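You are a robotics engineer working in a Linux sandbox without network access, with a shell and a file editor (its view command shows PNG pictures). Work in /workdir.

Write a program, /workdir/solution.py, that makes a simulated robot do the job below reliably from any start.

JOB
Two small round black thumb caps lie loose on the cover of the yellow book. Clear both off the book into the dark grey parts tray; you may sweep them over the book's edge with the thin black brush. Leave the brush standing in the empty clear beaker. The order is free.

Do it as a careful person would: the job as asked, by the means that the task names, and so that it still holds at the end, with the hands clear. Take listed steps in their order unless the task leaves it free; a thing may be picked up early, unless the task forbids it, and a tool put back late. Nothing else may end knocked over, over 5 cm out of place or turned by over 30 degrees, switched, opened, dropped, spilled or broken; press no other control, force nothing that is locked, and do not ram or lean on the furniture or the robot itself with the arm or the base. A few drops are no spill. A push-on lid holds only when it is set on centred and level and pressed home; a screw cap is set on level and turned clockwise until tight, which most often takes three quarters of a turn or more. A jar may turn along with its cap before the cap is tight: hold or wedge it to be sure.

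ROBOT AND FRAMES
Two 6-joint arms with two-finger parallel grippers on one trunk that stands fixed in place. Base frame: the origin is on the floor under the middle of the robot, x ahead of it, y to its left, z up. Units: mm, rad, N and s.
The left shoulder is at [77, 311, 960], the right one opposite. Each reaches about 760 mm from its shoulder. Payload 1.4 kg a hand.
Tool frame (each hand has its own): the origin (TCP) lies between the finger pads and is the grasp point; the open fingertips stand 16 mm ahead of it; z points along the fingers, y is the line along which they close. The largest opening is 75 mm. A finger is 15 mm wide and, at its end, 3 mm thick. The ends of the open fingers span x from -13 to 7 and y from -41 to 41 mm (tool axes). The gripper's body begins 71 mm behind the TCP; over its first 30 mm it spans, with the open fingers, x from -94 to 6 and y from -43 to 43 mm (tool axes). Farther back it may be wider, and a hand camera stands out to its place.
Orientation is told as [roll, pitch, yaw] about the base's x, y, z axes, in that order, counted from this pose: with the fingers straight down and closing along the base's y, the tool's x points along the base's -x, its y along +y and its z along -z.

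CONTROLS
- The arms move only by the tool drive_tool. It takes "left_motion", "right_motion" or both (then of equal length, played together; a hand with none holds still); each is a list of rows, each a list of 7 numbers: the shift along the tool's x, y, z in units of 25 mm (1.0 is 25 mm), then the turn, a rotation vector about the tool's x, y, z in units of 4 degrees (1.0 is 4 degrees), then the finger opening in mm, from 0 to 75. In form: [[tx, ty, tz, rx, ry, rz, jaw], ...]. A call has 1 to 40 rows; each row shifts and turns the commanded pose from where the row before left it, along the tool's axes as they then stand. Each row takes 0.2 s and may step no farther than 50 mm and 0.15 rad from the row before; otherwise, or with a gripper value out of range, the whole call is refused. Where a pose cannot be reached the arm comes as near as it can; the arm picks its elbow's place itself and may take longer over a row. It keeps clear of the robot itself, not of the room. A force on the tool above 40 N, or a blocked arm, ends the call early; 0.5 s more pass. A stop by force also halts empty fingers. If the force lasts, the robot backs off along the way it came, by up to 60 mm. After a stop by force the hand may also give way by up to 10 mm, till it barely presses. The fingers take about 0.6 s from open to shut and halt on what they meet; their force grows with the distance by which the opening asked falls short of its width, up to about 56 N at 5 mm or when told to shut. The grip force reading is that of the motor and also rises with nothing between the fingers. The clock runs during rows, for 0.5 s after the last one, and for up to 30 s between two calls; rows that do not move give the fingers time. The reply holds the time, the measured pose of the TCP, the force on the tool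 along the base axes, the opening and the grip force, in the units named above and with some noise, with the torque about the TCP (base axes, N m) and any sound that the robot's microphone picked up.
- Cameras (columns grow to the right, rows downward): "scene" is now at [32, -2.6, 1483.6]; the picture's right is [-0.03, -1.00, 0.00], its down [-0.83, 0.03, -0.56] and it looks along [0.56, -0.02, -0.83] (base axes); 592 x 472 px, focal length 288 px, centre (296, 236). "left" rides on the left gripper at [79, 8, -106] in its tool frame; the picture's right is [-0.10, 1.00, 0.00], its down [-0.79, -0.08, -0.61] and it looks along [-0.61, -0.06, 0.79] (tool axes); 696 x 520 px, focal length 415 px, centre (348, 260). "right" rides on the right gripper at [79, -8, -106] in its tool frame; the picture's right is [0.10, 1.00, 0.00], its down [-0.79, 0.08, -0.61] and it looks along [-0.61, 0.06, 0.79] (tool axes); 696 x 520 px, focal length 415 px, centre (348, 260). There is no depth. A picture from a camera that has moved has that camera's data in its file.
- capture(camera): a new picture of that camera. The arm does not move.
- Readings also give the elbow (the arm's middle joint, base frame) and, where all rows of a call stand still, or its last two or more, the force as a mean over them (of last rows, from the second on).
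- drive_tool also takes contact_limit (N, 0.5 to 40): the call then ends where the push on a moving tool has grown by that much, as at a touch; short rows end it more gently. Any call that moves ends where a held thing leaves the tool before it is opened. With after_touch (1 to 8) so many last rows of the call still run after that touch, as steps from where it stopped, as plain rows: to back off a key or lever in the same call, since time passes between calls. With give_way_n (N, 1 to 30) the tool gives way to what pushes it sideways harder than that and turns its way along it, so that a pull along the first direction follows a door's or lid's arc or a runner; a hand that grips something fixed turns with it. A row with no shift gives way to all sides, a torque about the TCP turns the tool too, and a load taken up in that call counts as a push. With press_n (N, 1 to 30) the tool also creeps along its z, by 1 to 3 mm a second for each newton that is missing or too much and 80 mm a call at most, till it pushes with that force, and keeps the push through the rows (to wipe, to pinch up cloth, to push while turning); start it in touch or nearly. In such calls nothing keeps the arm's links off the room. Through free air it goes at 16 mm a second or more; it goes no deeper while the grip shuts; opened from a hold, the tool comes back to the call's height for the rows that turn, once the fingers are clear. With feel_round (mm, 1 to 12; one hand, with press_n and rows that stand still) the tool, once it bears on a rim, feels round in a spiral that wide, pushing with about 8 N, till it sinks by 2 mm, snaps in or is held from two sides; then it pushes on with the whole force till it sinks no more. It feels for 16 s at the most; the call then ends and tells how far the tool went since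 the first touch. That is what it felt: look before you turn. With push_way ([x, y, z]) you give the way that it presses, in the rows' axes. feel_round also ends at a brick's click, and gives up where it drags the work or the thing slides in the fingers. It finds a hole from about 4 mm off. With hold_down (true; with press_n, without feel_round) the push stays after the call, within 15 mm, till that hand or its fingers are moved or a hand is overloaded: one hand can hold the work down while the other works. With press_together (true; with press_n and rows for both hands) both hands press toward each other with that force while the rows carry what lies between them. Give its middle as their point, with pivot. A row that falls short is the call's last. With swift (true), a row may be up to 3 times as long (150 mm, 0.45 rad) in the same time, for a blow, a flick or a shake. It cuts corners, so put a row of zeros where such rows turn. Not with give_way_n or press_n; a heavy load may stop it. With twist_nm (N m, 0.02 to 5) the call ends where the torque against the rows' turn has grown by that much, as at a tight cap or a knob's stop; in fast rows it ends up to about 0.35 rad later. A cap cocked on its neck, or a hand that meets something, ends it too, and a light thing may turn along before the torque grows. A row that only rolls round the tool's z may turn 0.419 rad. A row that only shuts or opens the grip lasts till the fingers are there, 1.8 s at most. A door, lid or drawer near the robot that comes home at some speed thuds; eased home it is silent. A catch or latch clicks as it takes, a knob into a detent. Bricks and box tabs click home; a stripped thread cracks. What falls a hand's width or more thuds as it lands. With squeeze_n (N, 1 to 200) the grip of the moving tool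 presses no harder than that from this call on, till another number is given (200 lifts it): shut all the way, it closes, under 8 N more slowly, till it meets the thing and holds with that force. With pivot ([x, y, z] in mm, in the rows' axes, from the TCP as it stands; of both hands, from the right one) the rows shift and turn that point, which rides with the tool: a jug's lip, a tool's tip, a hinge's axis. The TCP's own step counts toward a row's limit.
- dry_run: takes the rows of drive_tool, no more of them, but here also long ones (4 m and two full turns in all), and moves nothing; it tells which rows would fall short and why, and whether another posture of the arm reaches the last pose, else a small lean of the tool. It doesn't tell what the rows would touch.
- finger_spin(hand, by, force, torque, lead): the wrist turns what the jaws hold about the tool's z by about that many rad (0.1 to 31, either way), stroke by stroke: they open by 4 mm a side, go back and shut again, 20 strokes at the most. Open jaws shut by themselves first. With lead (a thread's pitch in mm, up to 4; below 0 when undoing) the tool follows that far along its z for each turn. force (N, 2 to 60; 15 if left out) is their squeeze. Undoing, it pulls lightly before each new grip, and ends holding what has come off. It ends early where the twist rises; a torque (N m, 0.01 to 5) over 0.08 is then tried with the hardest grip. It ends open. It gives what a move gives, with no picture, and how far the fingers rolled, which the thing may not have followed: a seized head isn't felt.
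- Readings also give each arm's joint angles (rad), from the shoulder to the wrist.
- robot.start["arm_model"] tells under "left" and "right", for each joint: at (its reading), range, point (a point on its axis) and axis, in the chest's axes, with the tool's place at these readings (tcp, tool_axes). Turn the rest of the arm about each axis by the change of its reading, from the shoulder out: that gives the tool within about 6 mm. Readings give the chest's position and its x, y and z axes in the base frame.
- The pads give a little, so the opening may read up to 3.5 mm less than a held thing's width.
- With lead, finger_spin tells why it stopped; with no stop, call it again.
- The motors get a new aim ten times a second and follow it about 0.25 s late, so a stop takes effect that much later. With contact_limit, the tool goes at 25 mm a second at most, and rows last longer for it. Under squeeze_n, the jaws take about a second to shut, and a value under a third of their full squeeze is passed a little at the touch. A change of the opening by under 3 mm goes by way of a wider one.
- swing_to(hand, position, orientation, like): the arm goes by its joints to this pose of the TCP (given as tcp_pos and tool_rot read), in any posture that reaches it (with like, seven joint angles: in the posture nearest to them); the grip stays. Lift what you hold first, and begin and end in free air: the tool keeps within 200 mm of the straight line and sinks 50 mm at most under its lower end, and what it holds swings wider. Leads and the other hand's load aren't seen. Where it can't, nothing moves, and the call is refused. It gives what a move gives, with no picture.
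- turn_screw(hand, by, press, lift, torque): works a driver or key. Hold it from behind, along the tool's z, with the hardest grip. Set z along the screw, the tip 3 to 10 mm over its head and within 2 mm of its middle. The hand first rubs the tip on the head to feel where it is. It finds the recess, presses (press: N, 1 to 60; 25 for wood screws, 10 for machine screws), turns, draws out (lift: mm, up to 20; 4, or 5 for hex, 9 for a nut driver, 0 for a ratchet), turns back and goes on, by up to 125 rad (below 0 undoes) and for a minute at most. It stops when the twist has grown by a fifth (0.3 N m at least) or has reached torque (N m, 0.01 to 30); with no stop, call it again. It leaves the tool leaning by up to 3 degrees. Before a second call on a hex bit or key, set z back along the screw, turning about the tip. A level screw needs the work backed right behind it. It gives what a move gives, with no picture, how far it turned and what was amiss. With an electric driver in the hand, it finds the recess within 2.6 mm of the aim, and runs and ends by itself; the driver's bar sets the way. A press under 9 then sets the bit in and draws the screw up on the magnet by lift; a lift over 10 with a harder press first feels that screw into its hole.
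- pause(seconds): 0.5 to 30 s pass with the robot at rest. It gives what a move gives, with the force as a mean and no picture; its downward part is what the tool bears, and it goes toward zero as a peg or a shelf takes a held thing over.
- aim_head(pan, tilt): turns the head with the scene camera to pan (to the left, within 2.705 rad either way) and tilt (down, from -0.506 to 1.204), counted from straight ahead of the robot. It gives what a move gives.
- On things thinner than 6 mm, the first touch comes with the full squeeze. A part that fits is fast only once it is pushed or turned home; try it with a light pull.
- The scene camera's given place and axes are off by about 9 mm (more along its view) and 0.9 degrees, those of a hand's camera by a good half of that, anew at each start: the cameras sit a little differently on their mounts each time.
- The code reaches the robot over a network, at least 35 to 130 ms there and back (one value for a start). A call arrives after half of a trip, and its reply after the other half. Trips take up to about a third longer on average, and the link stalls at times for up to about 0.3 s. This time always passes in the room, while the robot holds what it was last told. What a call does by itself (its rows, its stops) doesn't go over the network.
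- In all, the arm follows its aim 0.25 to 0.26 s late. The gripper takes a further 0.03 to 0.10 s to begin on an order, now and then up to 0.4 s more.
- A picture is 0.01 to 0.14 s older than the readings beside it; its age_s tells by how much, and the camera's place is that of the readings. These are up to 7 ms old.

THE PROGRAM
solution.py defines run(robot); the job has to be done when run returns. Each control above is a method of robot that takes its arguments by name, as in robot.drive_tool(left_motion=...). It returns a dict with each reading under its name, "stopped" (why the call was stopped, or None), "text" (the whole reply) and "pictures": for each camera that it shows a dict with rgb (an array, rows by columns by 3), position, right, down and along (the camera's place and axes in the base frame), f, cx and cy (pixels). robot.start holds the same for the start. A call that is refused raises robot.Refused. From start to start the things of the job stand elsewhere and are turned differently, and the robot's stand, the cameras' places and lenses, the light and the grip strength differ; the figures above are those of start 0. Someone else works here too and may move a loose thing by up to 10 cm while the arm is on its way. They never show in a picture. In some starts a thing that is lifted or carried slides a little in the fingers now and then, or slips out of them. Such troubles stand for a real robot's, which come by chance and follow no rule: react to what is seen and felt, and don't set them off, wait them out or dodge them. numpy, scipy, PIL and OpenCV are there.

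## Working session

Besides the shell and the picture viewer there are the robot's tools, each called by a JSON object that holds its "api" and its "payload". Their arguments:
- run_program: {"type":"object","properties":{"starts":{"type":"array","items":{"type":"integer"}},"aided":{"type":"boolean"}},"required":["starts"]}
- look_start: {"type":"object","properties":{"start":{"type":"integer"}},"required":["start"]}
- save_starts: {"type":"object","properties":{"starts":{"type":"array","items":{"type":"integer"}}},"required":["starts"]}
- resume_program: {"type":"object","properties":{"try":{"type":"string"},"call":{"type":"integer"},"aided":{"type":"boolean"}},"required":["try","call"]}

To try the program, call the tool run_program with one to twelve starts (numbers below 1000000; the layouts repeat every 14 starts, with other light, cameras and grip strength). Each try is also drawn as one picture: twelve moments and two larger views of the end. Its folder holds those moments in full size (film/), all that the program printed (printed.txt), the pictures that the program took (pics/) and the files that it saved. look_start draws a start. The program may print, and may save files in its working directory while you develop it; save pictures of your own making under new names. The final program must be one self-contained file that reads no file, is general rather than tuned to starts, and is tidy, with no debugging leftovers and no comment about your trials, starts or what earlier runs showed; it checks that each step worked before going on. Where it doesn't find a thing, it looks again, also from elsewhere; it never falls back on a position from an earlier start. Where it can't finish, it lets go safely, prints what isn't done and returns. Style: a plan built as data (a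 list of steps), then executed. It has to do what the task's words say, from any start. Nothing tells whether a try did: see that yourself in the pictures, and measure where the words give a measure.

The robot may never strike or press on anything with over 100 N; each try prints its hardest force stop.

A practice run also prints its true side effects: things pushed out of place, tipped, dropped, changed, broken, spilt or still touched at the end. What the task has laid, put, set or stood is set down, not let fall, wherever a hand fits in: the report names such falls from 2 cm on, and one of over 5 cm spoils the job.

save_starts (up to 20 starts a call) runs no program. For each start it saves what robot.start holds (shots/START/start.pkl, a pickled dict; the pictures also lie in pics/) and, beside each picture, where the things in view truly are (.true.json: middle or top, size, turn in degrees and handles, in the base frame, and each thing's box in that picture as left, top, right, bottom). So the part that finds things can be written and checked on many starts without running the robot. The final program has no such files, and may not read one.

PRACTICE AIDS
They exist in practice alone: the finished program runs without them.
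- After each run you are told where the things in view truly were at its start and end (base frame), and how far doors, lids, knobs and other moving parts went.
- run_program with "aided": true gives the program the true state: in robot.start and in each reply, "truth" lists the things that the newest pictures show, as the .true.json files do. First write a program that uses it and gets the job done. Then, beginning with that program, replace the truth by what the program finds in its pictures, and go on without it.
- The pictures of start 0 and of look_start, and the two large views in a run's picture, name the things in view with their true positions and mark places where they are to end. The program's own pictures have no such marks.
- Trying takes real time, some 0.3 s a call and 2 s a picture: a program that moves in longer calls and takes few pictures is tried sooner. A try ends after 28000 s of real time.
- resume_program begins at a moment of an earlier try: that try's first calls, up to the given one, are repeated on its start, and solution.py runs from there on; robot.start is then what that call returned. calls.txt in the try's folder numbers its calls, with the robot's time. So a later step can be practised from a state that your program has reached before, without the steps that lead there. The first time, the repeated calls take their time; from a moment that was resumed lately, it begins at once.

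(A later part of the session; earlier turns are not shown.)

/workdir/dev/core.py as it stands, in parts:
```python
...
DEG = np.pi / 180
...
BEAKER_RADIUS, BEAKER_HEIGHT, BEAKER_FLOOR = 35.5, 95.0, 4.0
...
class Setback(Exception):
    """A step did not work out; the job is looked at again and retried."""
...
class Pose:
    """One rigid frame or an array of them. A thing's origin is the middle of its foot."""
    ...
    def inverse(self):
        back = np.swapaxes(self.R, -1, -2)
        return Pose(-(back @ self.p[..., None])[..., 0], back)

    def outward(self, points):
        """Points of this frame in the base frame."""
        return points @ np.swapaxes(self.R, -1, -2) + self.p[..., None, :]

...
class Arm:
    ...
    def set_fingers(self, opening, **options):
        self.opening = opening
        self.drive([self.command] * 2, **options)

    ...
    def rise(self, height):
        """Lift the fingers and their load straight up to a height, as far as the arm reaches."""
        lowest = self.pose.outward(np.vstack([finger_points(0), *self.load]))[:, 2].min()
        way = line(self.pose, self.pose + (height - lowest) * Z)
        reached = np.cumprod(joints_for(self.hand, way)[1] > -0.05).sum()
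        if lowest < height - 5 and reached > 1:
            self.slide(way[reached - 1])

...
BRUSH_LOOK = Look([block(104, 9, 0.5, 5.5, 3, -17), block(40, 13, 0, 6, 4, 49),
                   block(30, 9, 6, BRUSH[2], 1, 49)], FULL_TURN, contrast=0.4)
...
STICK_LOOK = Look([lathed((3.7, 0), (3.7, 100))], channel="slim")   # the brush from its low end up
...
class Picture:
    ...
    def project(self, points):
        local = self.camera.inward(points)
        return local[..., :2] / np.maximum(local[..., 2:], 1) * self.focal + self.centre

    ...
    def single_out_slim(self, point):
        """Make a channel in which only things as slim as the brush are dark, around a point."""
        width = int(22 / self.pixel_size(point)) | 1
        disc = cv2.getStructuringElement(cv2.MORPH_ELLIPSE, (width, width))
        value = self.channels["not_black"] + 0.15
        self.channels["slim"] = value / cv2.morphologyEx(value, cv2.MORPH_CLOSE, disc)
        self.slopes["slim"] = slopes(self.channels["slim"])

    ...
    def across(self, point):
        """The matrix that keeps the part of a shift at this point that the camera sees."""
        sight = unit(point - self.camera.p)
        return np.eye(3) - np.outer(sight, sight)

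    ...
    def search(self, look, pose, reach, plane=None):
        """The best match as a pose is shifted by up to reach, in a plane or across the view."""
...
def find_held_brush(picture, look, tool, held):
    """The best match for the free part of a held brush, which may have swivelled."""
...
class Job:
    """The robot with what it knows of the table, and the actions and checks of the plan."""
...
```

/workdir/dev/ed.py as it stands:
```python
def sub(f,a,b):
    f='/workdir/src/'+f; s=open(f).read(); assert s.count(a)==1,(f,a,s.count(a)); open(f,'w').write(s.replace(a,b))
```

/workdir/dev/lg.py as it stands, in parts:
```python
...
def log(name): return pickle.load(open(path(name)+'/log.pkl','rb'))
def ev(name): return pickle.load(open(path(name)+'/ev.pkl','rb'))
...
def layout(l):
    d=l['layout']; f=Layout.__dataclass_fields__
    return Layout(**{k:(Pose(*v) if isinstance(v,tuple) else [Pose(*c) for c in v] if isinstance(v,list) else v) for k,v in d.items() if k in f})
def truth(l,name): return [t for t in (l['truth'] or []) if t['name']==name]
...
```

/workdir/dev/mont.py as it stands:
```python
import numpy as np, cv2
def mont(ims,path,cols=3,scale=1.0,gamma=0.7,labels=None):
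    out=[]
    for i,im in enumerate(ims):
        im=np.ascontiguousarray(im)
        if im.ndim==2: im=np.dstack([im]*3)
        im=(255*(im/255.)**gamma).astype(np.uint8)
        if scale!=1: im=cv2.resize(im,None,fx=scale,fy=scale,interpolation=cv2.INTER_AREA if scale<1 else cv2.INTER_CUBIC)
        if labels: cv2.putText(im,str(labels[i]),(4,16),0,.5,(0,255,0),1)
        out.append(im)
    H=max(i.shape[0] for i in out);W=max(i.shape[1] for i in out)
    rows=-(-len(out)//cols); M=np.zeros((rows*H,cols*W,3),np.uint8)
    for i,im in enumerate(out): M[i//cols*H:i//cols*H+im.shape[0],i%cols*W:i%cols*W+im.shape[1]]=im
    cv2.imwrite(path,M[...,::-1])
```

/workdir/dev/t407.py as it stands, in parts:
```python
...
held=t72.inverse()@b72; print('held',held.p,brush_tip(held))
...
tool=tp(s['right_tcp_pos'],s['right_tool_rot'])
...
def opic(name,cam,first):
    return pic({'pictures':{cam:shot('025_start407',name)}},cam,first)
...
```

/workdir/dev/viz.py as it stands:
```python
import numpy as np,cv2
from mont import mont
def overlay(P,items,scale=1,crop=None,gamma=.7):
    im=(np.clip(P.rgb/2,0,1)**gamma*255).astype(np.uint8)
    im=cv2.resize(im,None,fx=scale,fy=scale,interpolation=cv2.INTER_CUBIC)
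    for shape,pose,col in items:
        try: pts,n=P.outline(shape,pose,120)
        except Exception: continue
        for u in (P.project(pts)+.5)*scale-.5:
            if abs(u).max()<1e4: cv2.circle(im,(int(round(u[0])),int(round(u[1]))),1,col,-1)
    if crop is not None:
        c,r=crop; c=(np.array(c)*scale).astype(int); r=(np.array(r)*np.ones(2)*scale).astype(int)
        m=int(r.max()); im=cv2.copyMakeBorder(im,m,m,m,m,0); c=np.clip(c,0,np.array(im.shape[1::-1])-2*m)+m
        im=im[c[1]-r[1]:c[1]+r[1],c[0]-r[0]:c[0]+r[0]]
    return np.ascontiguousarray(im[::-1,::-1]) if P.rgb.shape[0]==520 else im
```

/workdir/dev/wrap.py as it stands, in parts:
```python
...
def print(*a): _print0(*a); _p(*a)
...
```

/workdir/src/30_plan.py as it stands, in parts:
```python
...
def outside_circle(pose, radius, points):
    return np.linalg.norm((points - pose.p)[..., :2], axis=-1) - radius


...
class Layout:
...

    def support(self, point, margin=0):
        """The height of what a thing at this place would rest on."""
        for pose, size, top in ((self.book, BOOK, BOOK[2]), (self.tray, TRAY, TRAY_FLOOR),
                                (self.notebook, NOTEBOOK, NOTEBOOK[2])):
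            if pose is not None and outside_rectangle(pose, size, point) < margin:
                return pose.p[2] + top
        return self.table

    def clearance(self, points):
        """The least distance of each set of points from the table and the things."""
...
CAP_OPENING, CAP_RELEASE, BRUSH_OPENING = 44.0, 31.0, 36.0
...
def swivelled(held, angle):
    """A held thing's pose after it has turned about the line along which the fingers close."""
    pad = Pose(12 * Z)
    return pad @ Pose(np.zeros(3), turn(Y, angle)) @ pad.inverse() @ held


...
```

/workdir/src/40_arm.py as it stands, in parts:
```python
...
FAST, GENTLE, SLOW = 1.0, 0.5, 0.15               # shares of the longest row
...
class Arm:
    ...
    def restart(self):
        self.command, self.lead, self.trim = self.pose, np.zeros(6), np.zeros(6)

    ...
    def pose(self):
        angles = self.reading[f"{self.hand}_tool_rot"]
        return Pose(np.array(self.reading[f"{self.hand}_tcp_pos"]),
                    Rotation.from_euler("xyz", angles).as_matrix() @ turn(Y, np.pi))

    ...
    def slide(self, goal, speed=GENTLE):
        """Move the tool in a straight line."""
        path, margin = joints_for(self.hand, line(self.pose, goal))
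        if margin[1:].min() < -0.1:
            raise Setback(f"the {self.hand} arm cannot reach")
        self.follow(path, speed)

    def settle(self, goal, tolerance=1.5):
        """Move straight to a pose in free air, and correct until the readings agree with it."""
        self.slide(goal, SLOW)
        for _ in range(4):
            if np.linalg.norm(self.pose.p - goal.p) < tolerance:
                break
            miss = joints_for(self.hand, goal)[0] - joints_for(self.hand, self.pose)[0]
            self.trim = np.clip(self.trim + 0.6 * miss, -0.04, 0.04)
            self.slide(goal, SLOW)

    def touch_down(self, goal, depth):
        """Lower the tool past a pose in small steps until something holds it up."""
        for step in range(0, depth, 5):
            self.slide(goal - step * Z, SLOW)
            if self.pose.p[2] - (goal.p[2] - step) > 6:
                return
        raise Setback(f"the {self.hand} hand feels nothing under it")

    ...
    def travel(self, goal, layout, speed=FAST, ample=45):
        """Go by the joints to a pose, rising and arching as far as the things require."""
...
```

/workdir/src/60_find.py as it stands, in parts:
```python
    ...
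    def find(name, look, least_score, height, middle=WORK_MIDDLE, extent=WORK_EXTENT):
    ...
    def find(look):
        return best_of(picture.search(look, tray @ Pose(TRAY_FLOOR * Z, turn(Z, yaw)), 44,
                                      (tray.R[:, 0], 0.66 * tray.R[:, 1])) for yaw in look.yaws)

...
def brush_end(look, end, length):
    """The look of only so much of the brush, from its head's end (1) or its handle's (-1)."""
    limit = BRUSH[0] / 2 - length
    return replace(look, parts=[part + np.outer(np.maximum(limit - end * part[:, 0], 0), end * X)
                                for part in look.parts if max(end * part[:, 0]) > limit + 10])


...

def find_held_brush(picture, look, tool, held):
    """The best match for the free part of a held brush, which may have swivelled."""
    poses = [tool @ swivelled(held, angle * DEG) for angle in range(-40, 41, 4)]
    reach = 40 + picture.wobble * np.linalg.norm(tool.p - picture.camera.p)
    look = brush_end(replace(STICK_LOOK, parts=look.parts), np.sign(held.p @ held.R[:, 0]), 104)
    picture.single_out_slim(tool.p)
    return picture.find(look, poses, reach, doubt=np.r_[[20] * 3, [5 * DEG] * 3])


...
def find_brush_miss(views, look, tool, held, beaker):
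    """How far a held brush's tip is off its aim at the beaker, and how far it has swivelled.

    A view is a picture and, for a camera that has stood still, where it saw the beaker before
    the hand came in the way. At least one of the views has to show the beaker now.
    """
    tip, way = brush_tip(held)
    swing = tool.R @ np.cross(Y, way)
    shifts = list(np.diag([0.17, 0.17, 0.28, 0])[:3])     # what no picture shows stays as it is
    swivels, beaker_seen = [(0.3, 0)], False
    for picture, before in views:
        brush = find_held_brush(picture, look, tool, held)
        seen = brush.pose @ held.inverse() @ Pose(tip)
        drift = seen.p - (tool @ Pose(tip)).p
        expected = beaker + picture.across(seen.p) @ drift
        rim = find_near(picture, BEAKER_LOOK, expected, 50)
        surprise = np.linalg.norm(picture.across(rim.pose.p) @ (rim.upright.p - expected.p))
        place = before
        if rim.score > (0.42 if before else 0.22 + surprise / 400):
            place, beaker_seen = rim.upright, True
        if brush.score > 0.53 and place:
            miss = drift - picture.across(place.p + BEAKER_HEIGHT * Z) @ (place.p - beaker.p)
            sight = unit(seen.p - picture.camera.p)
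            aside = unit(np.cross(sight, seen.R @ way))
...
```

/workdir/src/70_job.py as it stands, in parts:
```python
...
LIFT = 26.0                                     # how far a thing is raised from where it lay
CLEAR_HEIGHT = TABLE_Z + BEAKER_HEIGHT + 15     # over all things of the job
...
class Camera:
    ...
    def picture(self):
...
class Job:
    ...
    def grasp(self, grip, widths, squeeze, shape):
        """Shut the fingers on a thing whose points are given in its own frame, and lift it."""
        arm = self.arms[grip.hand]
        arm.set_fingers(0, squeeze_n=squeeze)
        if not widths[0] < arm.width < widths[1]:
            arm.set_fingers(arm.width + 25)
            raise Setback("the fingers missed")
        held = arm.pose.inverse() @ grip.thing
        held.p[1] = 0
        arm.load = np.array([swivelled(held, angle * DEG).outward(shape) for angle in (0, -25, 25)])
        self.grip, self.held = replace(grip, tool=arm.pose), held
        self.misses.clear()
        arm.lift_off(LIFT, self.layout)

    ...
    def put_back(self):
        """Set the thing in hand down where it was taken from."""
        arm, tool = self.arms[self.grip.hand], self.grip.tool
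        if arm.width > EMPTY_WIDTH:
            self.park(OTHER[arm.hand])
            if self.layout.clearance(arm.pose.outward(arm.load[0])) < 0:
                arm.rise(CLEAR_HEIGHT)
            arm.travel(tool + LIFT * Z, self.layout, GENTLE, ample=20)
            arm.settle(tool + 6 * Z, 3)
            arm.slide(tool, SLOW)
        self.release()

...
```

```bash
cd /workdir && ./py - <<'E'
from ed import sub
sub('60_find.py', """        seen = brush.pose @ held.inverse() @ Pose(tip)
        drift = seen.p - (tool @ Pose(tip)).p
        expected = beaker + picture.across(seen.p) @ drift
""", """        seen_tool = brush.pose @ held.inverse()
        seen = seen_tool @ Pose(tip)
        drift = seen.p - (tool @ Pose(tip)).p
        expected = beaker + picture.across(seen.p) @ (seen_tool.p - tool.p)
""")
sub('60_find.py', "range(-40, 41, 4)", "range(-52, 53, 4)")
sub('70_job.py', '''        """Set the thing in hand down where it was taken from."""
''', '''        """Set the thing in hand down by feel where it was taken from, however it hangs by now."""
''')
sub('70_job.py', """            arm.travel(tool + LIFT * Z, self.layout, GENTLE, ample=20)
            arm.settle(tool + 6 * Z, 3)
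            arm.slide(tool, SLOW)
""", """            droop = self.grip.thing.p[2] - tool.outward(np.vstack(arm.load))[:, 2].min()
            over = tool + (LIFT + droop) * Z
            arm.travel(over, self.layout, GENTLE, ample=20)
            arm.settle(over, 3)
            arm.touch_down(over, 120)
""")
sub('40_arm.py', """            self.trim = np.clip(self.trim + 0.6 * miss, -0.04, 0.04)
            self.slide(goal, SLOW)
""", """            self.trim = np.clip(self.trim + 0.6 * miss, -0.04, 0.04)
            self.slide(goal, SLOW)
        if np.linalg.norm(self.pose.p - goal.p) > 15:
            self.restart()
            raise Setback(f"something is in the way of the {self.hand} hand")
""")
E
./mk && ./py dev/t407.py | sed -n '/^scene/,/original/p'; cat >> dev/t407.py <<'E'
print('=== miss')
for dB in ([0,0,0],[15,10,0],[-25,-20,10],[0,-25,0],[0,25,0],[-25,0,0],[25,0,0]):
    Bk=B+np.array(dB,float)
    print(dB,find_brush_miss([(opic('098_scene','scene','007_scene'),Pose(np.array([661,-236,750.]))),(opic('099_left','left','005_left'),None)],BRUSH_LOOK,tool,held,Bk))
E
./py dev/t407.py | sed -n '/=== miss/,$p'; time ./py dev/t_miss.py '016*' '022*'
```

```text
scene 0.7909067273139954 [ 664.1 -205.2  935.5] [-0.3 -0.5  0.8]
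left 0.833777666091919 [ 655.7 -226.9  925.4] [-0.3 -0.4  0.9]
(array([26.7, 48.1,  1.2]), 0.4111040824520249)
--- original pictures
=== miss
[0, 0, 0] (array([26.5, 46.3,  2.4]), 0.3994486065569668)
[15, 10, 0] (array([39.9, 57.1,  4. ]), 0.3994486065569668)
[-25, -20, 10] (array([ 7.1, 23.1,  6.3]), 0.3994486065569668)
[0, -25, 0] (array([25.7, 24.4,  3.7]), 0.3994486065569668)
[0, 25, 0] (array([27.2, 68.3,  1.2]), 0.3994486065569668)
[-25, 0, 0] (array([ 4.6, 42.7, -1. ]), 0.3994486065569668)
[25, 0, 0] (array([48.7, 49.9,  5.3]), 0.3994486065569668)
52 median 2.9403331319098878
36:25 true [ 2. -4. -2.] err [-3.  4.  0.] sw 0
107:29 true [ 2.  3. -1.] err [ 3. -4.  2.] sw 3
33:23 true [-5. -2.  6.] err [-4.  3. -2.] sw -4
36:27 true [ 3. -2.  0.] err [-3.  4.  1.] sw 0
112:23 true [10.  1. -6.] err [-4.  4.  7.] sw 2
33:21 true [-5.  1.  5.] err [ 6. -0. -5.] sw -3
45:23 true [2. 0. 4.] err [-5.  3.  3.] sw -1
33:19 true [-1.  9.  6.] err [ 6. -1. -5.] sw -3
111:22 true [29. 59. 20.] err [ 5. -6. -3.] sw 20
48:20 true [-9.  6.  3.] err [ 8. -5. -5.] sw -1
real	0m43.353s
user	1m14.550s
sys	0m6.694s
```

```bash
cd /workdir && cat > dev/x_back.py <<'E'

_F = dict(cap=1, brush=1)
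_sb0 = Job.sight_brush
def _sb(self, arm):
    r = _sb0(self, arm)
    if _F['brush']:
        _F['brush'] = 0
        return None
    return r
Job.sight_brush = _sb
_ft0 = find_tray
def find_tray(picture, tray, reach):
    m = _ft0(picture, tray, reach)
    if _tb.extract_stack()[-2].name == 'set_cap_in_tray' and _F['cap']:
        _F['cap'] = 0
        return replace(m, score=0)
    return m
E
./mkdev dev/x_back.py
```

```text
(no output)
```

{"api": "run_program", "payload": {"starts": [407,111,33,48], "aided": true}}

```text
start 407: the program ran to its end; ended at 1004 s after 300 calls; force stops 1, the hardest at 40 N; side effects: board brush on the floor; picture: runs/031_start407/film.png
truly, at the start (base frame, mm): thumb cap middle [636.0, 226.0, 794.0], turned 77.0 degrees; grey parts tray top [630.0, 76.0, 764.0], turned 0.0 degrees; thumb cap middle [585.0, 133.0, 794.0], turned 49.0 degrees; antistatic brush middle [532.0, -89.0, 758.0], turned -157.0 degrees; lab beaker middle [638.0, -256.0, 797.0], turned -98.0 degrees; parts tray middle [630.0, 76.0, 771.0], turned 0.0 degrees; paperback middle [584.0, 174.0, 774.0], turned 170.0 degrees; notebook middle [600.0, 150.0, 756.0], turned 0.0 degrees
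truly, at the end (base frame, mm): thumb cap middle [608.0, 74.0, 773.0], turned 67.0 degrees; grey parts tray top [630.0, 76.0, 764.0], turned 0.0 degrees; thumb cap middle [647.0, 66.0, 773.0], turned 44.0 degrees; beaker top [638.0, -258.0, 754.0], turned -98.0 degrees
truly, parts that move: thumb stick turns from 0 (shut) to 20 (open) degrees: -0 at the start, -0 to -0 on the way, -0 at the end; ribbon cable turns from 0 (shut) to 50 (open) degrees: 0.1 at the start, 0.1 to 0.1 on the way, 0.1 at the end; ribbon loop turns from 0 (shut) to 50 (open) degrees: -0 at the start, -0 to -0 on the way, -0 at the end; tweezer leg turns from 0 (shut) to 4 (open) degrees: -0 at the start, -0 to -0 on the way, -0 at the end; thumb stick turns from 0 (shut) to 20 (open) degrees: -0 at the start, -0 to -0 on the way, -0 at the end; thumb stick turns from 0 (shut) to 20 (open) degrees: -0 at the start, -0 to -0 on the way, -0 at the end; flex contact pad turns from 0 (shut) to 50 (open) degrees: 1.5 at the start, 1.5 to 1.5 on the way, 1.5 at the end; flex tail turns from 0 (shut) to 50 (open) degrees: -0 at the start, -0 to -0 on the way, -0 at the end
Setback on the way to 'both thumb caps in the tray': the tray is not where it was
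Setback on the way to 'brush standing in the beaker': stopped in row 1 (right hand): the force on the tool passed its limit at 40 N (the readings are from after the stop); the commanded pose is now the measured one
Setback on the way to 'brush standing in the beaker': no brush in sight
Setback on the way to 'brush standing in the beaker': no brush in sight
Setback on the way to 'brush standing in the beaker': no brush in sight
Setback on the way to 'brush standing in the beaker': no brush in sight
Setback on the way to 'brush standing in the beaker': no brush in sight
Setback on the way to 'brush standing in the beaker': no brush in sight
Setback on the way to 'brush standing in the beaker': no brush in sight
Setback on the way to 'brush standing in the beaker': no brush in sight
Done: cameras calibrated
Done: head camera in line with the hands
Done: both thumb caps in the tray
NOT done: brush standing in the beaker
Done: hands clear

start 111: the program ran to its end; ended at 458 s after 205 calls; force stops 0; side effects: none; picture: runs/031_start111/film.png
truly, at the start (base frame, mm): thumb cap middle [593.0, 113.0, 794.0], turned -168.0 degrees; grey parts tray top [630.0, 26.0, 764.0], turned 0.0 degrees; thumb cap middle [640.0, 130.0, 794.0], turned -29.0 degrees; antistatic brush middle [578.0, -74.0, 758.0], turned -167.0 degrees; beaker top [613.0, -279.0, 754.0], turned -130.0 degrees; paperback middle [584.0, 124.0, 774.0], turned 171.0 degrees; notebook middle [600.0, 100.0, 756.0], turned 0.0 degrees; lab beaker middle [614.0, -278.0, 797.0], turned -130.0 degrees; parts tray middle [630.0, 26.0, 771.0], turned 0.0 degrees
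truly, at the end (base frame, mm): thumb cap middle [645.0, 30.0, 773.0], turned 174.0 degrees; grey parts tray top [630.0, 26.0, 764.0], turned 0.0 degrees; thumb cap middle [607.0, 19.0, 773.0], turned -38.0 degrees; antistatic brush middle [604.0, -296.0, 815.0], turned -123.0 degrees; beaker top [613.0, -279.0, 754.0], turned -129.0 degrees; lab beaker middle [614.0, -278.0, 797.0], turned -129.0 degrees
truly, parts that move: thumb stick turns from 0 (shut) to 20 (open) degrees: -0 at the start, -0 to -0 on the way, -0 at the end; tweezer leg turns from 0 (shut) to 4 (open) degrees: -0 at the start, -0 to -0 on the way, -0 at the end; thumb stick turns from 0 (shut) to 20 (open) degrees: -0 at the start, -0 to -0 on the way, -0 at the end; swivel cap turns from 0 (shut) to 360 (open) degrees: -0 at the start, -0 to -0 on the way, -0 at the end; thumb stick turns from 0 (shut) to 20 (open) degrees: -0 at the start, -0 to -0 on the way, -0 at the end; ribbon cable turns from 0 (shut) to 50 (open) degrees: 0.1 at the start, 0.1 to 0.1 on the way, 0.1 at the end; ribbon loop turns from 0 (shut) to 50 (open) degrees: -0 at the start, -0 to -0 on the way, -0 at the end; flex contact pad turns from 0 (shut) to 50 (open) degrees: 1.5 at the start, 1.5 to 1.5 on the way, 1.5 at the end
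Setback on the way to 'both thumb caps in the tray': the tray is not where it was
Setback on the way to 'brush standing in the beaker': the fingers missed
Setback on the way to 'brush standing in the beaker': the brush is not seen over the beaker
Done: cameras calibrated
Done: head camera in line with the hands
Done: both thumb caps in the tray
Done: brush standing in the beaker
Done: hands clear

start 33: the program ran to its end; ended at 580 s after 228 calls; force stops 0; side effects: none; picture: runs/031_start33/film.png
truly, at the start (base frame, mm): thumb cap middle [514.0, 191.0, 794.0], turned -167.0 degrees; grey parts tray top [630.0, 76.0, 764.0], turned 0.0 degrees; thumb cap middle [626.0, 211.0, 794.0], turned 39.0 degrees; antistatic brush middle [598.0, -94.0, 758.0], turned -105.0 degrees; parts tray middle [630.0, 76.0, 771.0], turned 0.0 degrees; lab beaker middle [706.0, -253.0, 797.0], turned 179.0 degrees
truly, at the end (base frame, mm): thumb cap middle [646.0, 66.0, 773.0], turned -175.0 degrees; grey parts tray top [630.0, 76.0, 764.0], turned 0.0 degrees; thumb cap middle [609.0, 73.0, 773.0], turned 35.0 degrees; antistatic brush middle [698.0, -272.0, 815.0], turned -100.0 degrees; beaker top [704.0, -253.0, 754.0], turned 179.0 degrees
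truly, parts that move: thumb stick turns from 0 (shut) to 20 (open) degrees: -0 at the start, -0 to -0 on the way, -0 at the end; ribbon cable turns from 0 (shut) to 50 (open) degrees: 0.1 at the start, 0.1 to 0.1 on the way, 0.1 at the end; ribbon loop turns from 0 (shut) to 50 (open) degrees: -0 at the start, -0 to -0 on the way, -0 at the end; tweezer leg turns from 0 (shut) to 4 (open) degrees: -0 at the start, -0 to -0 on the way, -0 at the end; thumb stick turns from 0 (shut) to 20 (open) degrees: -0 at the start, -0 to -0 on the way, -0 at the end; flex contact pad turns from 0 (shut) to 50 (open) degrees: 1.5 at the start, 1.5 to 1.5 on the way, 1.5 at the end; flex tail turns from 0 (shut) to 50 (open) degrees: -0 at the start, -0 to -0 on the way, -0 at the end; thumb stick turns from 0 (shut) to 20 (open) degrees: -0 at the start, -0 to -0 on the way, -0 at the end
Setback on the way to 'both thumb caps in the tray': the tray is not where it was
Setback on the way to 'both thumb caps in the tray': the cap is not where it was
Setback on the way to 'brush standing in the beaker': the brush is not seen over the beaker
Setback on the way to 'brush standing in the beaker': the brush is not where it was
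Done: cameras calibrated
Done: head camera in line with the hands
Done: both thumb caps in the tray
Done: brush standing in the beaker
Done: hands clear

start 48: the program ran to its end; ended at 597 s after 260 calls; force stops 0; side effects: none; picture: runs/031_start48/film.png
truly, at the start (base frame, mm): thumb cap middle [573.0, 162.0, 794.0], turned 26.0 degrees; grey parts tray top [630.0, 76.0, 764.0], turned 0.0 degrees; thumb cap middle [610.0, 208.0, 794.0], turned 90.0 degrees; antistatic brush middle [506.0, -134.0, 758.0], turned -105.0 degrees; beaker top [674.0, -256.0, 754.0], turned -78.0 degrees; lab beaker middle [674.0, -254.0, 797.0], turned -78.0 degrees; parts tray middle [630.0, 76.0, 771.0], turned 0.0 degrees
truly, at the end (base frame, mm): thumb cap middle [607.0, 83.0, 773.0], turned 40.0 degrees; grey parts tray top [630.0, 76.0, 764.0], turned 0.0 degrees; thumb cap middle [644.0, 64.0, 773.0], turned 75.0 degrees; antistatic brush middle [661.0, -224.0, 815.0], turned 160.0 degrees; beaker top [681.0, -219.0, 754.0], turned -49.0 degrees
truly, parts that move: thumb stick turns from 0 (shut) to 20 (open) degrees: -0 at the start, -0 to -0 on the way, -0 at the end; ribbon cable turns from 0 (shut) to 50 (open) degrees: 0.1 at the start, 0.1 to 0.1 on the way, 0.1 at the end; tweezer leg turns from 0 (shut) to 4 (open) degrees: -0 at the start, -0 to -0 on the way, -0 at the end; ribbon loop turns from 0 (shut) to 50 (open) degrees: -0 at the start, -0 to -0 on the way, -0 at the end; flex contact pad turns from 0 (shut) to 50 (open) degrees: 1.5 at the start, 1.5 to 1.5 on the way, 1.5 at the end; flex tail turns from 0 (shut) to 50 (open) degrees: -0 at the start, -0 to -0 on the way, -0 at the end; thumb stick turns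 from 0 (shut) to 20 (open) degrees: -0 at the start, -0 to -0 on the way, -0 at the end; thumb stick turns from 0 (shut) to 20 (open) degrees: -0 at the start, -0 to -0 on the way, -0 at the end
Setback on the way to 'both thumb caps in the tray': the tray is not where it was
Setback on the way to 'brush standing in the beaker': the brush is not seen over the beaker
Setback on the way to 'brush standing in the beaker': the brush does not line up with the beaker
Done: cameras calibrated
Done: head camera in line with the hands
Done: both thumb caps in the tray
Done: brush standing in the beaker
Done: hands clear
```

```bash
cd /workdir && ./py dev/tr.py 407 22 40; ./py - <<'E'
from lg import *
E=ev('407')
i=[k for k,e in enumerate(E) if 'passed its limit' in e['text']][0]
for e in E[i-22:i+16]: print(e['n'],round(e['t']),e['hand'][0],e['rows'],e['pos'],e['force'],e['width'],e['where'][-5:-1], 'STOP' if 'stopped' in e['text'] else '')
E
```

```text
22 #79 set_cap_in l <594,81,813 647,66,764> T.61(630,77,758)
   [178s #84] release
23 #89 caps_in_tr l <608,74,764 647,66,764> T.75(630,84,757) IN1.00(606,75,759) IN1.00(647,68,759)
   -> True
24 #92 survey s <> G.73(643,-248,747) b.91(544,-83,730) Bk.89 T.80(642,87,747) N.24
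25 #93 brush_in_b s <532,-89,758^0> G.72(642,-249,746) st.14(631,-276,746)
26 #95 take_brush r <532,-89,758^0> b.79(531,-80,753) rb0.77(530,-78,751) rb1.57(530,-77,752) rb2.66(532,-83,746)
27 #97 take_brush r <532,-89,758^0> b.81(523,-87,758)
   Setback on the way to 'brush standing in the beaker': stopped in row 1 (right hand): the force on the tool passed its limit at 40 N (the readings are from after the stop); the commanded pose is now the measu
   [220s #102] recover
   SOUND 105 heard: thud, thud
28 #107 survey s <> G.63(660,-255,741) b.38(655,142,750) Bk.92 T.82(634,86,768) N.28
29 #108 brush_in_b s <321,-292,8^0> G.60(655,-253,747) st.17(628,-217,791)
30 #110 brush_in_b r <321,-292,8^0> G.70(642,-245,750) st.18(640,-208,749)
31 #113 brush_in_b l <> G.29(597,-202,782) st.16(608,-174,791)
32 #116 survey s <> G.57(632,-247,771) b.39(598,127,729) Bk.92 T.80(650,89,749) N.28
33 #118 survey s <> b.56(846,-279,728)
34 #120 survey r <> b.53(690,186,742)
35 #123 survey l <> b.40(744,62,772)
36 #126 survey s <> b.51(821,-304,753)
37 #128 survey s <> b.54(847,-274,727)
   Setback on the way to 'brush standing in the beaker': no brush in sight
   [317s #128] recover
38 #130 survey s <> G.65(641,-251,751) b.52(821,-303,749) Bk.88 T.80(648,86,747) N.25
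39 #131 brush_in_b s <> G.67(643,-251,750) st.19(651,-287,738)
40 #133 brush_in_b r <> G.66(641,-245,751) st.18(640,-208,748)
70 154 l 7 [620.6, 225.7, 857.2] [6.7, -1.8, 1.1] 44.5 ['carry_out', 'take_cap', 'travel', 'follow'] 
72 157 l 9 [637.3, 224.1, 828.5] [-5.0, 0.7, 0.4] 44.5 ['take_cap', 'settle', 'slide', 'follow'] 
74 159 l 7 [639.5, 224.0, 807.7] [-0.6, -0.6, 1.2] 44.5 ['take_cap', 'settle', 'slide', 'follow'] 
76 162 l 2 [639.9, 224.0, 804.0] [-5.8, 0.3, 1.1] 16.7 ['carry_out', 'take_cap', 'grasp', 'set_fingers'] 
77 165 l 11 [639.9, 224.8, 827.1] [1.5, -0.8, -2.2] 16.7 ['grasp', 'lift_off', 'slide', 'follow'] 
78 168 l 12 [587.0, 85.1, 833.3] [3.8, -0.8, -1.0] 16.7 ['carry_out', 'set_cap_in_tray', 'travel', 'follow'] 
80 170 l 3 [600.1, 78.2, 829.4] [-8.4, 4.0, -0.1] 16.7 ['carry_out', 'set_cap_in_tray', 'slide', 'follow'] 
81 173 l 11 [600.9, 78.8, 790.1] [-5.0, 2.0, 0.6] 16.7 ['set_cap_in_tray', 'settle', 'slide', 'follow'] 
82 174 l 5 [599.7, 78.3, 789.0] [1.6, 0.0, -0.6] 16.7 ['set_cap_in_tray', 'settle', 'slide', 'follow'] 
83 175 l 3 [601.2, 79.2, 793.3] [-0.7, 1.1, -2.9] 16.7 ['set_cap_in_tray', 'settle', 'slide', 'follow'] 
84 178 l 8 [600.4, 77.8, 783.5] [-6.3, 2.2, 1.0] 16.7 ['carry_out', 'set_cap_in_tray', 'slide', 'follow'] 
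85 179 l 2 [600.7, 77.9, 783.6] [-1.0, 0.7, 0.6] 31.7 ['carry_out', 'set_cap_in_tray', 'release', 'set_fingers'] 
86 181 l 6 [600.2, 77.3, 834.0] [0.6, 0.4, -1.4] 31.7 ['set_cap_in_tray', 'release', 'slide', 'follow'] 
87 183 l 7 [513.5, 156.3, 926.5] [5.9, -2.6, 0.6] 31.7 ['look_at_tray', 'aim_hand', 'travel', 'follow'] 
88 184 l 2 [512.7, 156.9, 927.0] [4.7, -1.5, 0.7] 75.0 ['caps_in_tray', 'look_at_tray', 'aim_hand', 'set_fingers'] 
90 189 l 15 [280.3, 451.4, 1003.4] [3.5, 1.1, 2.5] 75.0 ['park_both', 'park', 'travel', 'follow'] 
94 202 r 18 [523.0, -138.0, 865.8] [-6.2, -1.9, 0.5] 75.0 ['take_brush', 'aim_hand', 'travel', 'follow'] 
96 212 r 15 [475.2, -104.4, 830.7] [4.3, 1.4, -1.9] 36.0 ['carry_out', 'take_brush', 'travel', 'follow'] 
98 214 r 4 [482.0, -105.6, 802.7] [-3.2, -0.6, 1.6] 36.0 ['carry_out', 'take_brush', 'slide', 'follow'] 
99 216 r 7 [483.0, -106.0, 783.6] [-1.3, 0.3, 2.2] 36.0 ['take_brush', 'settle', 'slide', 'follow'] 
100 218 r 6 [481.5, -106.3, 767.6] [-4.0, -1.4, 6.1] 36.0 ['take_brush', 'touch_down', 'slide', 'follow'] 
101 219 r 4 [480.9, -105.2, 767.4] [-8.9, -4.9, 10.2] 35.9 ['take_brush', 'touch_down', 'slide', 'follow'] 
102 220 r 2 [482.1, -99.5, 767.9] [-2.3, -0.9, 0.6] 25.2 ['carry_out', 'take_brush', 'grasp', 'set_fingers'] STOP
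103 223 r 9 [480.4, -102.6, 874.6] [2.7, 0.8, -1.4] 12.7 ['recover', 'rise', 'slide', 'follow'] 
104 227 r 17 [277.2, -449.7, 1005.5] [0.3, -0.5, -1.6] 12.7 ['park_both', 'park', 'travel', 'follow'] 
105 228 r 2 [276.6, -449.5, 1006.6] [0.1, -0.3, -0.9] 75.0 ['recover', 'park_both', 'park', 'set_fingers'] 
109 242 r 13 [514.4, -262.6, 978.6] [-5.9, -0.5, -2.7] 75.0 ['look_at_beaker', 'aim_hand', 'travel', 'follow'] 
111 247 r 12 [280.0, -451.2, 1005.8] [2.9, -1.5, 1.1] 75.0 ['look_at_beaker', 'park', 'travel', 'follow'] 
112 252 l 24 [481.1, -88.7, 944.1] [0.0, 0.4, 1.4] 75.0 ['look_at_beaker', 'aim_hand', 'travel', 'follow'] 
114 259 l 24 [281.2, 451.2, 1002.6] [2.3, 0.7, 1.0] 75.0 ['park_both', 'park', 'travel', 'follow'] 
119 275 r 11 [399.2, -226.2, 1012.2] [-4.0, -1.5, -2.7] 75.0 ['survey', 'aim_hand', 'travel', 'follow'] 
121 288 r 11 [279.8, -449.9, 1006.1] [3.1, -1.5, 2.0] 75.0 ['park_both', 'park', 'travel', 'follow'] 
122 291 l 12 [409.1, 177.1, 1012.8] [-3.0, 1.5, -3.2] 75.0 ['survey', 'aim_hand', 'travel', 'follow'] 
124 310 l 12 [282.5, 451.9, 1002.1] [1.3, -0.3, 1.3] 75.0 ['park_both', 'park', 'travel', 'follow'] 
132 336 r 12 [507.9, -262.4, 977.5] [-5.6, -1.4, -3.3] 75.0 ['look_at_beaker', 'aim_hand', 'travel', 'follow'] 
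134 340 r 12 [277.8, -449.1, 1004.5] [3.6, -1.1, 1.6] 75.0 ['look_at_beaker', 'park', 'travel', 'follow'] 
135 346 l 24 [472.8, -85.5, 943.0] [-3.4, 4.7, -1.3] 75.0 ['look_at_beaker', 'aim_hand', 'travel', 'follow'] 
137 352 l 23 [281.7, 452.0, 1002.7] [0.7, 0.7, 1.6] 75.0 ['park_both', 'park', 'travel', 'follow'] 
```

```bash
cd /workdir && ./py dev/tr.py 48 22 70
```

```text
22 #83 set_cap_in l <604,86,818^5 644,64,764> T.71(632,74,764)
   [187s #88] release
23 #93 caps_in_tr l <607,83,764 644,64,764> T.75(634,75,765) IN1.00(608,82,766) IN1.00(646,63,766)
   -> True
24 #96 survey s <> G.75(683,-250,715) b.86(516,-126,722) Bk.88 T.74(639,84,739) N.21
25 #97 brush_in_b s <506,-134,758^0> G.74(679,-249,719) st.08(656,-266,746)
26 #99 take_brush r <506,-134,758^0> b.90(505,-135,749)
27 #101 take_brush r <506,-134,758^0> b.71(508,-141,751)
   width 12.7 right tool [ 498.4 -195.3  762.9] tilt 46 cost 0.8
28 #113 sight_brus s <649,-254,940^96>
29 #114 sight_brus l <649,-254,940^96> f.70(659,-237,914) G.67(681,-250,716) f.87(661,-256,944) G.57(681,-276,757)
   -> (array([-3.4,  4.4, -3.3]), 0)
   Setback on the way to 'brush standing in the beaker': the brush is not seen over the beaker
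   [253s #114] recover
   [253s #114] put_back
   [299s #136] release
30 #143 survey s <> G.51(685,-258,719) b.86(527,-136,725) Bk.90 T.73(645,74,743) N.25
31 #144 brush_in_b s <512,-135,758^0> G.48(712,-266,692) st.09(730,-306,673)
32 #146 take_brush r <512,-135,758^0> b.91(511,-137,749)
33 #148 take_brush r <512,-135,758^0> b.87(514,-140,752)
   width 12.7 right tool [ 504.  -193.5  763.9] tilt 40 cost 0.6
34 #160 sight_brus s <647,-255,941^96>
35 #161 sight_brus l <647,-255,941^96> f.63(636,-241,932) G.59(684,-258,720) f.87(660,-256,945) G.54(690,-286,742)
   -> (array([ 0. ,  8.3, 16.4]), 9)
36 #164 sight_brus s <647,-264,927^96>
37 #165 sight_brus l <647,-264,927^96> f.50(650,-234,919) G.59(700,-263,705) f.79(658,-264,931) G.50(691,-285,742)
   -> (array([-10.1,   1.6,  -9.9]), -1)
38 #167 sight_brus s <657,-267,938^96>
39 #168 sight_brus l <657,-267,938^96> f.64(648,-245,921) G.57(678,-255,728) f.88(670,-269,942) G.51(692,-286,742)
   -> (array([-2.6, 11.7, 16.5]), 9)
40 #170 sight_brus s <661,-277,921^96>
41 #171 sight_brus l <661,-277,921^96> f.68(655,-262,913) G.55(676,-255,729) f.82(675,-281,926) G.52(691,-286,742)
   -> (array([-2.1,  6.3, 10.7]), 9)
42 #174 sight_brus s <663,-284,911^96>
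43 #175 sight_brus l <663,-284,911^96> f.69(664,-252,904) G.54(682,-256,724) f.83(678,-289,914) G.54(680,-274,757)
   -> (array([-7.4, 12.2, 10.7]), 9)
44 #180 sight_brus s <664,-295,897^98>
45 #181 sight_brus l <664,-295,897^98> f.82(670,-266,899) G.50(721,-276,688) f.78(675,-295,903) G.45(670,-262,764)
   -> (array([-8.6, 14.8,  4.1]), 8)
   Setback on the way to 'brush standing in the beaker': the brush does not line up with the beaker
   [394s #181] recover
   [394s #181] put_back
   [443s #203] release
46 #210 survey s <> G.29(798,70,750) b.84(526,-134,721) Bk.87 T.75(633,76,738) N.15
47 #212 survey r <> G.74(687,-215,739)
48 #214 brush_in_b s <522,-137,758^0> G.40(684,-213,723) st.12(659,-202,771)
49 #216 take_brush r <522,-137,758^0> b.91(522,-138,749)
50 #218 take_brush r <522,-137,758^0> f.68(518,-129,767)
   width 12.9 right tool [ 512.1 -181.7  765.2] tilt 16 cost 1.0
51 #232 sight_brus s <663,-203,946^91>
52 #233 sight_brus l <663,-203,946^91> f.76(679,-200,903) G.36(723,-227,686) f.87(680,-213,950) G.62(682,-230,760)
   -> (array([-5.7, 11.1, -0. ]), -1)
53 #235 sight_brus s <669,-208,947^91>
54 #236 sight_brus l <669,-208,947^91> f.72(681,-204,908) G.27(700,-220,710) f.89(685,-217,952) G.65(681,-228,761)
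   -> (array([-0.7,  3.8, -0.1]), -1)
55 #239 sight_brus s <675,-222,842^91>
56 #240 sight_brus l <675,-222,842^91> f.80(670,-213,814) G.08(650,-212,766) f.84(692,-236,847) G.61(682,-228,761)
   -> (array([-3.4,  1.5,  2.9]), -1)
   [532s #241] release
57 #248 survey s <> G.28(798,71,750) b.55(810,-313,728) Bk.86 T.77(633,76,738) N.15
58 #250 survey r <> G.62(674,-217,746) b.66(724,-213,771)
59 #252 brush_in_b s <661,-224,815^115> G.47(711,-224,694) st.41(650,-215,744)
60 #254 brush_in_b r <661,-224,815^115> G.53(680,-219,745) st.42(684,-227,773)
61 #257 brush_in_b l <661,-224,815^115> G.50(684,-222,756) st.75(654,-205,790)
   -> True
62 #259 caps_in_tr l <607,83,764 644,64,764> T.72(634,75,764) IN1.00(590,81,764) IN1.00(628,61,764)
   -> True
   Done: cameras calibrated
   Done: head camera in line with the hands
   Done: both thumb caps in the tray
   Done: brush standing in the beaker
   Done: hands clear
```

```bash
cd /workdir && cat dev/zoom.py | head -30; cat dev/viz.py; cat > dev/v48.py <<'E'
from lg import *
n=sys.argv[1]; L=log(n); ims=[]; lab=[]
for i in map(int,sys.argv[2:]):
    l=L[i]; h,t,c=l['grip']; held=Pose(*t).inverse()@Pose(*c); tool=Pose(*l['arms'][h][:2])
    P=picture(l); m=find_held_brush(P,BRUSH_LOOK,tool,held)
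    c=P.project((tool@held).p[None])[0]
    r=45 if l['cam']=='scene' else 135; z=4 if l['cam']=='scene' else 4/3
    ims+= [overlay(P,[],z,(c,r)),overlay(P,[(m.look,m.pose,(0,255,0))],z,(c,r))]; lab+=[str(i),'%.2f'%m.score]
    print(i,[t['centre'] for t in truth(l,'lab beaker')],[t['top'] for t in truth(l,'beaker')])
mont(ims,'/workdir/v.png',4,1,1,lab)
E
./py dev/v48.py 031_start48 34 36 38 40 42 44
```

```text
from lg import *
def tile(P,items,centre,mm=24,size=256,stretch=True):
    c=P.project(centre[None])[0]; r=mm/P.pixel_size(centre); k=size/(2*r)
    M=np.array([[k,0,size/2-k*c[0]],[0,k,size/2-k*c[1]]])
    im=cv2.warpAffine(P.rgb,M,(size,size),flags=cv2.INTER_CUBIC)
    im=(np.clip(im/np.percentile(im,97),0,1)**.7*255).astype(np.uint8)
    for look,pose,col in items:
        for u in P.project(P.outline(look,pose,70)[0])@M[:,:2].T+M[:,2]: cv2.circle(im,(int(round(u[0])),int(round(u[1]))),1,col,-1)
    return np.ascontiguousarray(im[::-1,::-1]) if P.rgb.shape[0]==520 else im
if __name__=='__main__':
    ims=[];lab=[]
    for a in sys.argv[1:]:
        n,i,*k=a.split(':'); l=log(n)[int(i)]; P=picture(l); nm,p,R,s,cp=l['finds'][int(k[0]) if k else 0]; look=eval(nm); pose=Pose(p-cp+P.camera.p,R)
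        ims.append(tile(P,[(look,pose,(0,255,0))],pose.p+look.height*Z,24 if 'CAP' in nm else 70)); lab.append(f'{a} {s:.2f}')
    mont(ims,'/workdir/v.png',5,1,1,lab)
import numpy as np,cv2
from mont import mont
def overlay(P,items,scale=1,crop=None,gamma=.7):
    im=(np.clip(P.rgb/2,0,1)**gamma*255).astype(np.uint8)
    im=cv2.resize(im,None,fx=scale,fy=scale,interpolation=cv2.INTER_CUBIC)
    for shape,pose,col in items:
        try: pts,n=P.outline(shape,pose,120)
        except Exception: continue
        for u in (P.project(pts)+.5)*scale-.5:
            if abs(u).max()<1e4: cv2.circle(im,(int(round(u[0])),int(round(u[1]))),1,col,-1)
    if crop is not None:
        c,r=crop; c=(np.array(c)*scale).astype(int); r=(np.array(r)*np.ones(2)*scale).astype(int)
        m=int(r.max()); im=cv2.copyMakeBorder(im,m,m,m,m,0); c=np.clip(c,0,np.array(im.shape[1::-1])-2*m)+m
        im=im[c[1]-r[1]:c[1]+r[1],c[0]-r[0]:c[0]+r[0]]
    return np.ascontiguousarray(im[::-1,::-1]) if P.rgb.shape[0]==520 else im
34 [[674.0, -254.0, 797.0]] [[674.0, -256.0, 754.0]]
36 [[674.0, -254.0, 797.0]] [[674.0, -256.0, 754.0]]
38 [[674.0, -254.0, 797.0]] [[674.0, -256.0, 754.0]]
40 [[674.0, -254.0, 797.0]] [[674.0, -256.0, 754.0]]
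42 [[674.0, -254.0, 797.0]] [[674.0, -256.0, 754.0]]
44 [[676.0, -262.0, 797.0]] [[677.0, -264.0, 754.0]]
```

View /workdir/v.png

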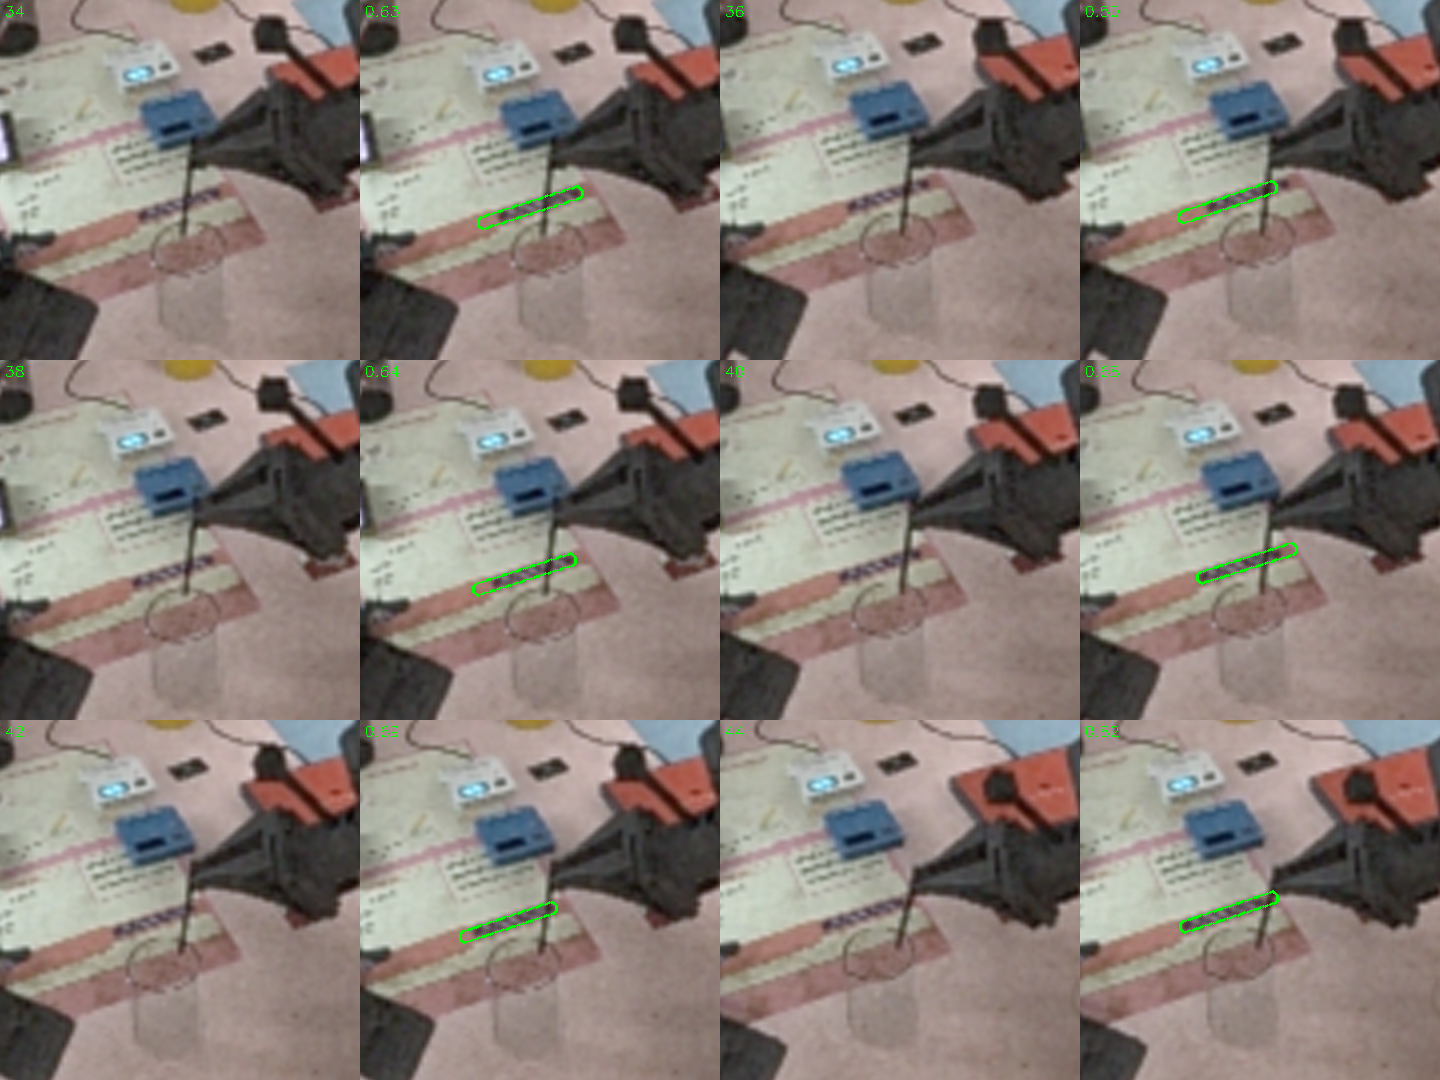

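```bash
cd /workdir && ./py - <<'E'
from ed import sub
sub('60_find.py', '''def find_held_brush(picture, look, tool, held):
    """The best match for the free part of a held brush, which may have swivelled."""
    poses = [tool @ swivelled(held, angle * DEG) for angle in range(-52, 53, 4)]
    reach = 40 + picture.wobble * np.linalg.norm(tool.p - picture.camera.p)
    look = brush_end(replace(STICK_LOOK, parts=look.parts), np.sign(held.p @ held.R[:, 0]), 104)
    picture.single_out_slim(tool.p)
    return picture.find(look, poses, reach, doubt=np.r_[[20] * 3, [5 * DEG] * 3])
''', '''def find_held_brush(pictures, look, tool, held):
    """Each picture's match for the free part of a held brush, at a swivel that they agree on."""
    look = brush_end(replace(STICK_LOOK, parts=look.parts), np.sign(held.p @ held.R[:, 0]), 104)
    angles = np.arange(-44, 45, 4) * DEG
    poses = [tool @ swivelled(held, angle) for angle in angles]
    evidence, reaches = -np.abs(angles) / 4, []
    for picture in pictures:
        picture.single_out_slim(tool.p)
        reaches.append(40 + picture.wobble * np.linalg.norm(tool.p - picture.camera.p))
        scores = [picture.search(look, pose, reaches[-1]).score for pose in poses]
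        evidence += maximum_filter1d(scores, 5)
    likely = [pose for index, pose in enumerate(poses) if abs(index - np.argmax(evidence)) <= 4]
    return [picture.find(look, likely, reach, doubt=np.r_[[20] * 3, [5 * DEG] * 3])
            for picture, reach in zip(pictures, reaches)]
''')
sub('60_find.py', """    for picture, before in views:
        brush = find_held_brush(picture, look, tool, held)
""", """    matches = find_held_brush([picture for picture, _ in views], look, tool, held)
    for (picture, before), brush in zip(views, matches):
""")
sub('70_job.py', """        arm.set_fingers(0, squeeze_n=squeeze)
        if not widths[0] < arm.width < widths[1]:
            arm.set_fingers(arm.width + 25)
            raise Setback("the fingers missed")
""", """        try:
            arm.set_fingers(0, squeeze_n=squeeze)
            if not widths[0] < arm.width < widths[1]:
                raise Setback("the fingers missed")
        except Setback:
            arm.set_fingers(min(arm.width + 25, CAP_OPENING))
            raise
""")
sub('70_job.py', """            if self.layout.clearance(arm.pose.outward(arm.load[0])) < 0:
                arm.rise(CLEAR_HEIGHT)
""", """            if self.layout.at_beaker(arm.pose.outward(arm.load[0])):
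                arm.rise(CLEAR_HEIGHT + 20)
""")
sub('30_plan.py', """    def support(self, point, margin=0):
""", """    def at_beaker(self, points):
        return self.beaker and outside_circle(self.beaker, BEAKER_RADIUS, points).min() < 20

    def support(self, point, margin=0):
""")
E
./mk; sed -i 's/m=find_held_brush(P,BRUSH_LOOK,tool,held)/m=find_held_brush([P],BRUSH_LOOK,tool,held)[0]/' dev/t407.py dev/v48.py; ./py dev/t407.py | sed -n '/=== miss/,$p'; time ./py dev/t_miss.py '016*' '022*' '031*' '024*' '021*'
```

```text
=== miss
[0, 0, 0] (array([26.5, 46.3,  2.4]), 0.3994486065569668)
[15, 10, 0] (array([39.9, 57.1,  4. ]), 0.3994486065569668)
[-25, -20, 10] (array([ 7.1, 23.1,  6.3]), 0.3994486065569668)
[0, -25, 0] (array([25.7, 24.4,  3.7]), 0.3994486065569668)
[0, 25, 0] (array([27.2, 68.3,  1.2]), 0.3994486065569668)
[-25, 0, 0] (array([ 4.6, 42.7, -1. ]), 0.3994486065569668)
[25, 0, 0] (array([48.7, 49.9,  5.3]), 0.3994486065569668)
88 median 3.6567267011723192
33:43 true [ 14. -12.  -4.] err [-5.  9. -0.] sw 5
48:34 true [-10.   5.   0.] err [ 9. -5.  0.] sw -1
33:36 true [ 8. -7. -1.] err [-4. 10.  5.] sw 5
33:47 true [ 2. -7. -1.] err [-14.  10.   5.] sw 5
48:40 true [  3. -17. -23.] err [-12.  19.  14.] sw -1
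305:38 true [-32.  49.  32.] err [ 14. -17. -19.] sw -2
305:40 true [-45.  44.  23.] err [ 16. -17. -18.] sw -3
305:42 true [-48.  43.  22.] err [ 28. -21. -15.] sw -2
48:42 true [  5. -24. -33.] err [-21.  30.  15.] sw -1
48:44 true [  9. -28. -44.] err [-28.  36.  19.] sw -1
real	1m20.519s
user	2m22.532s
sys	0m12.850s
```

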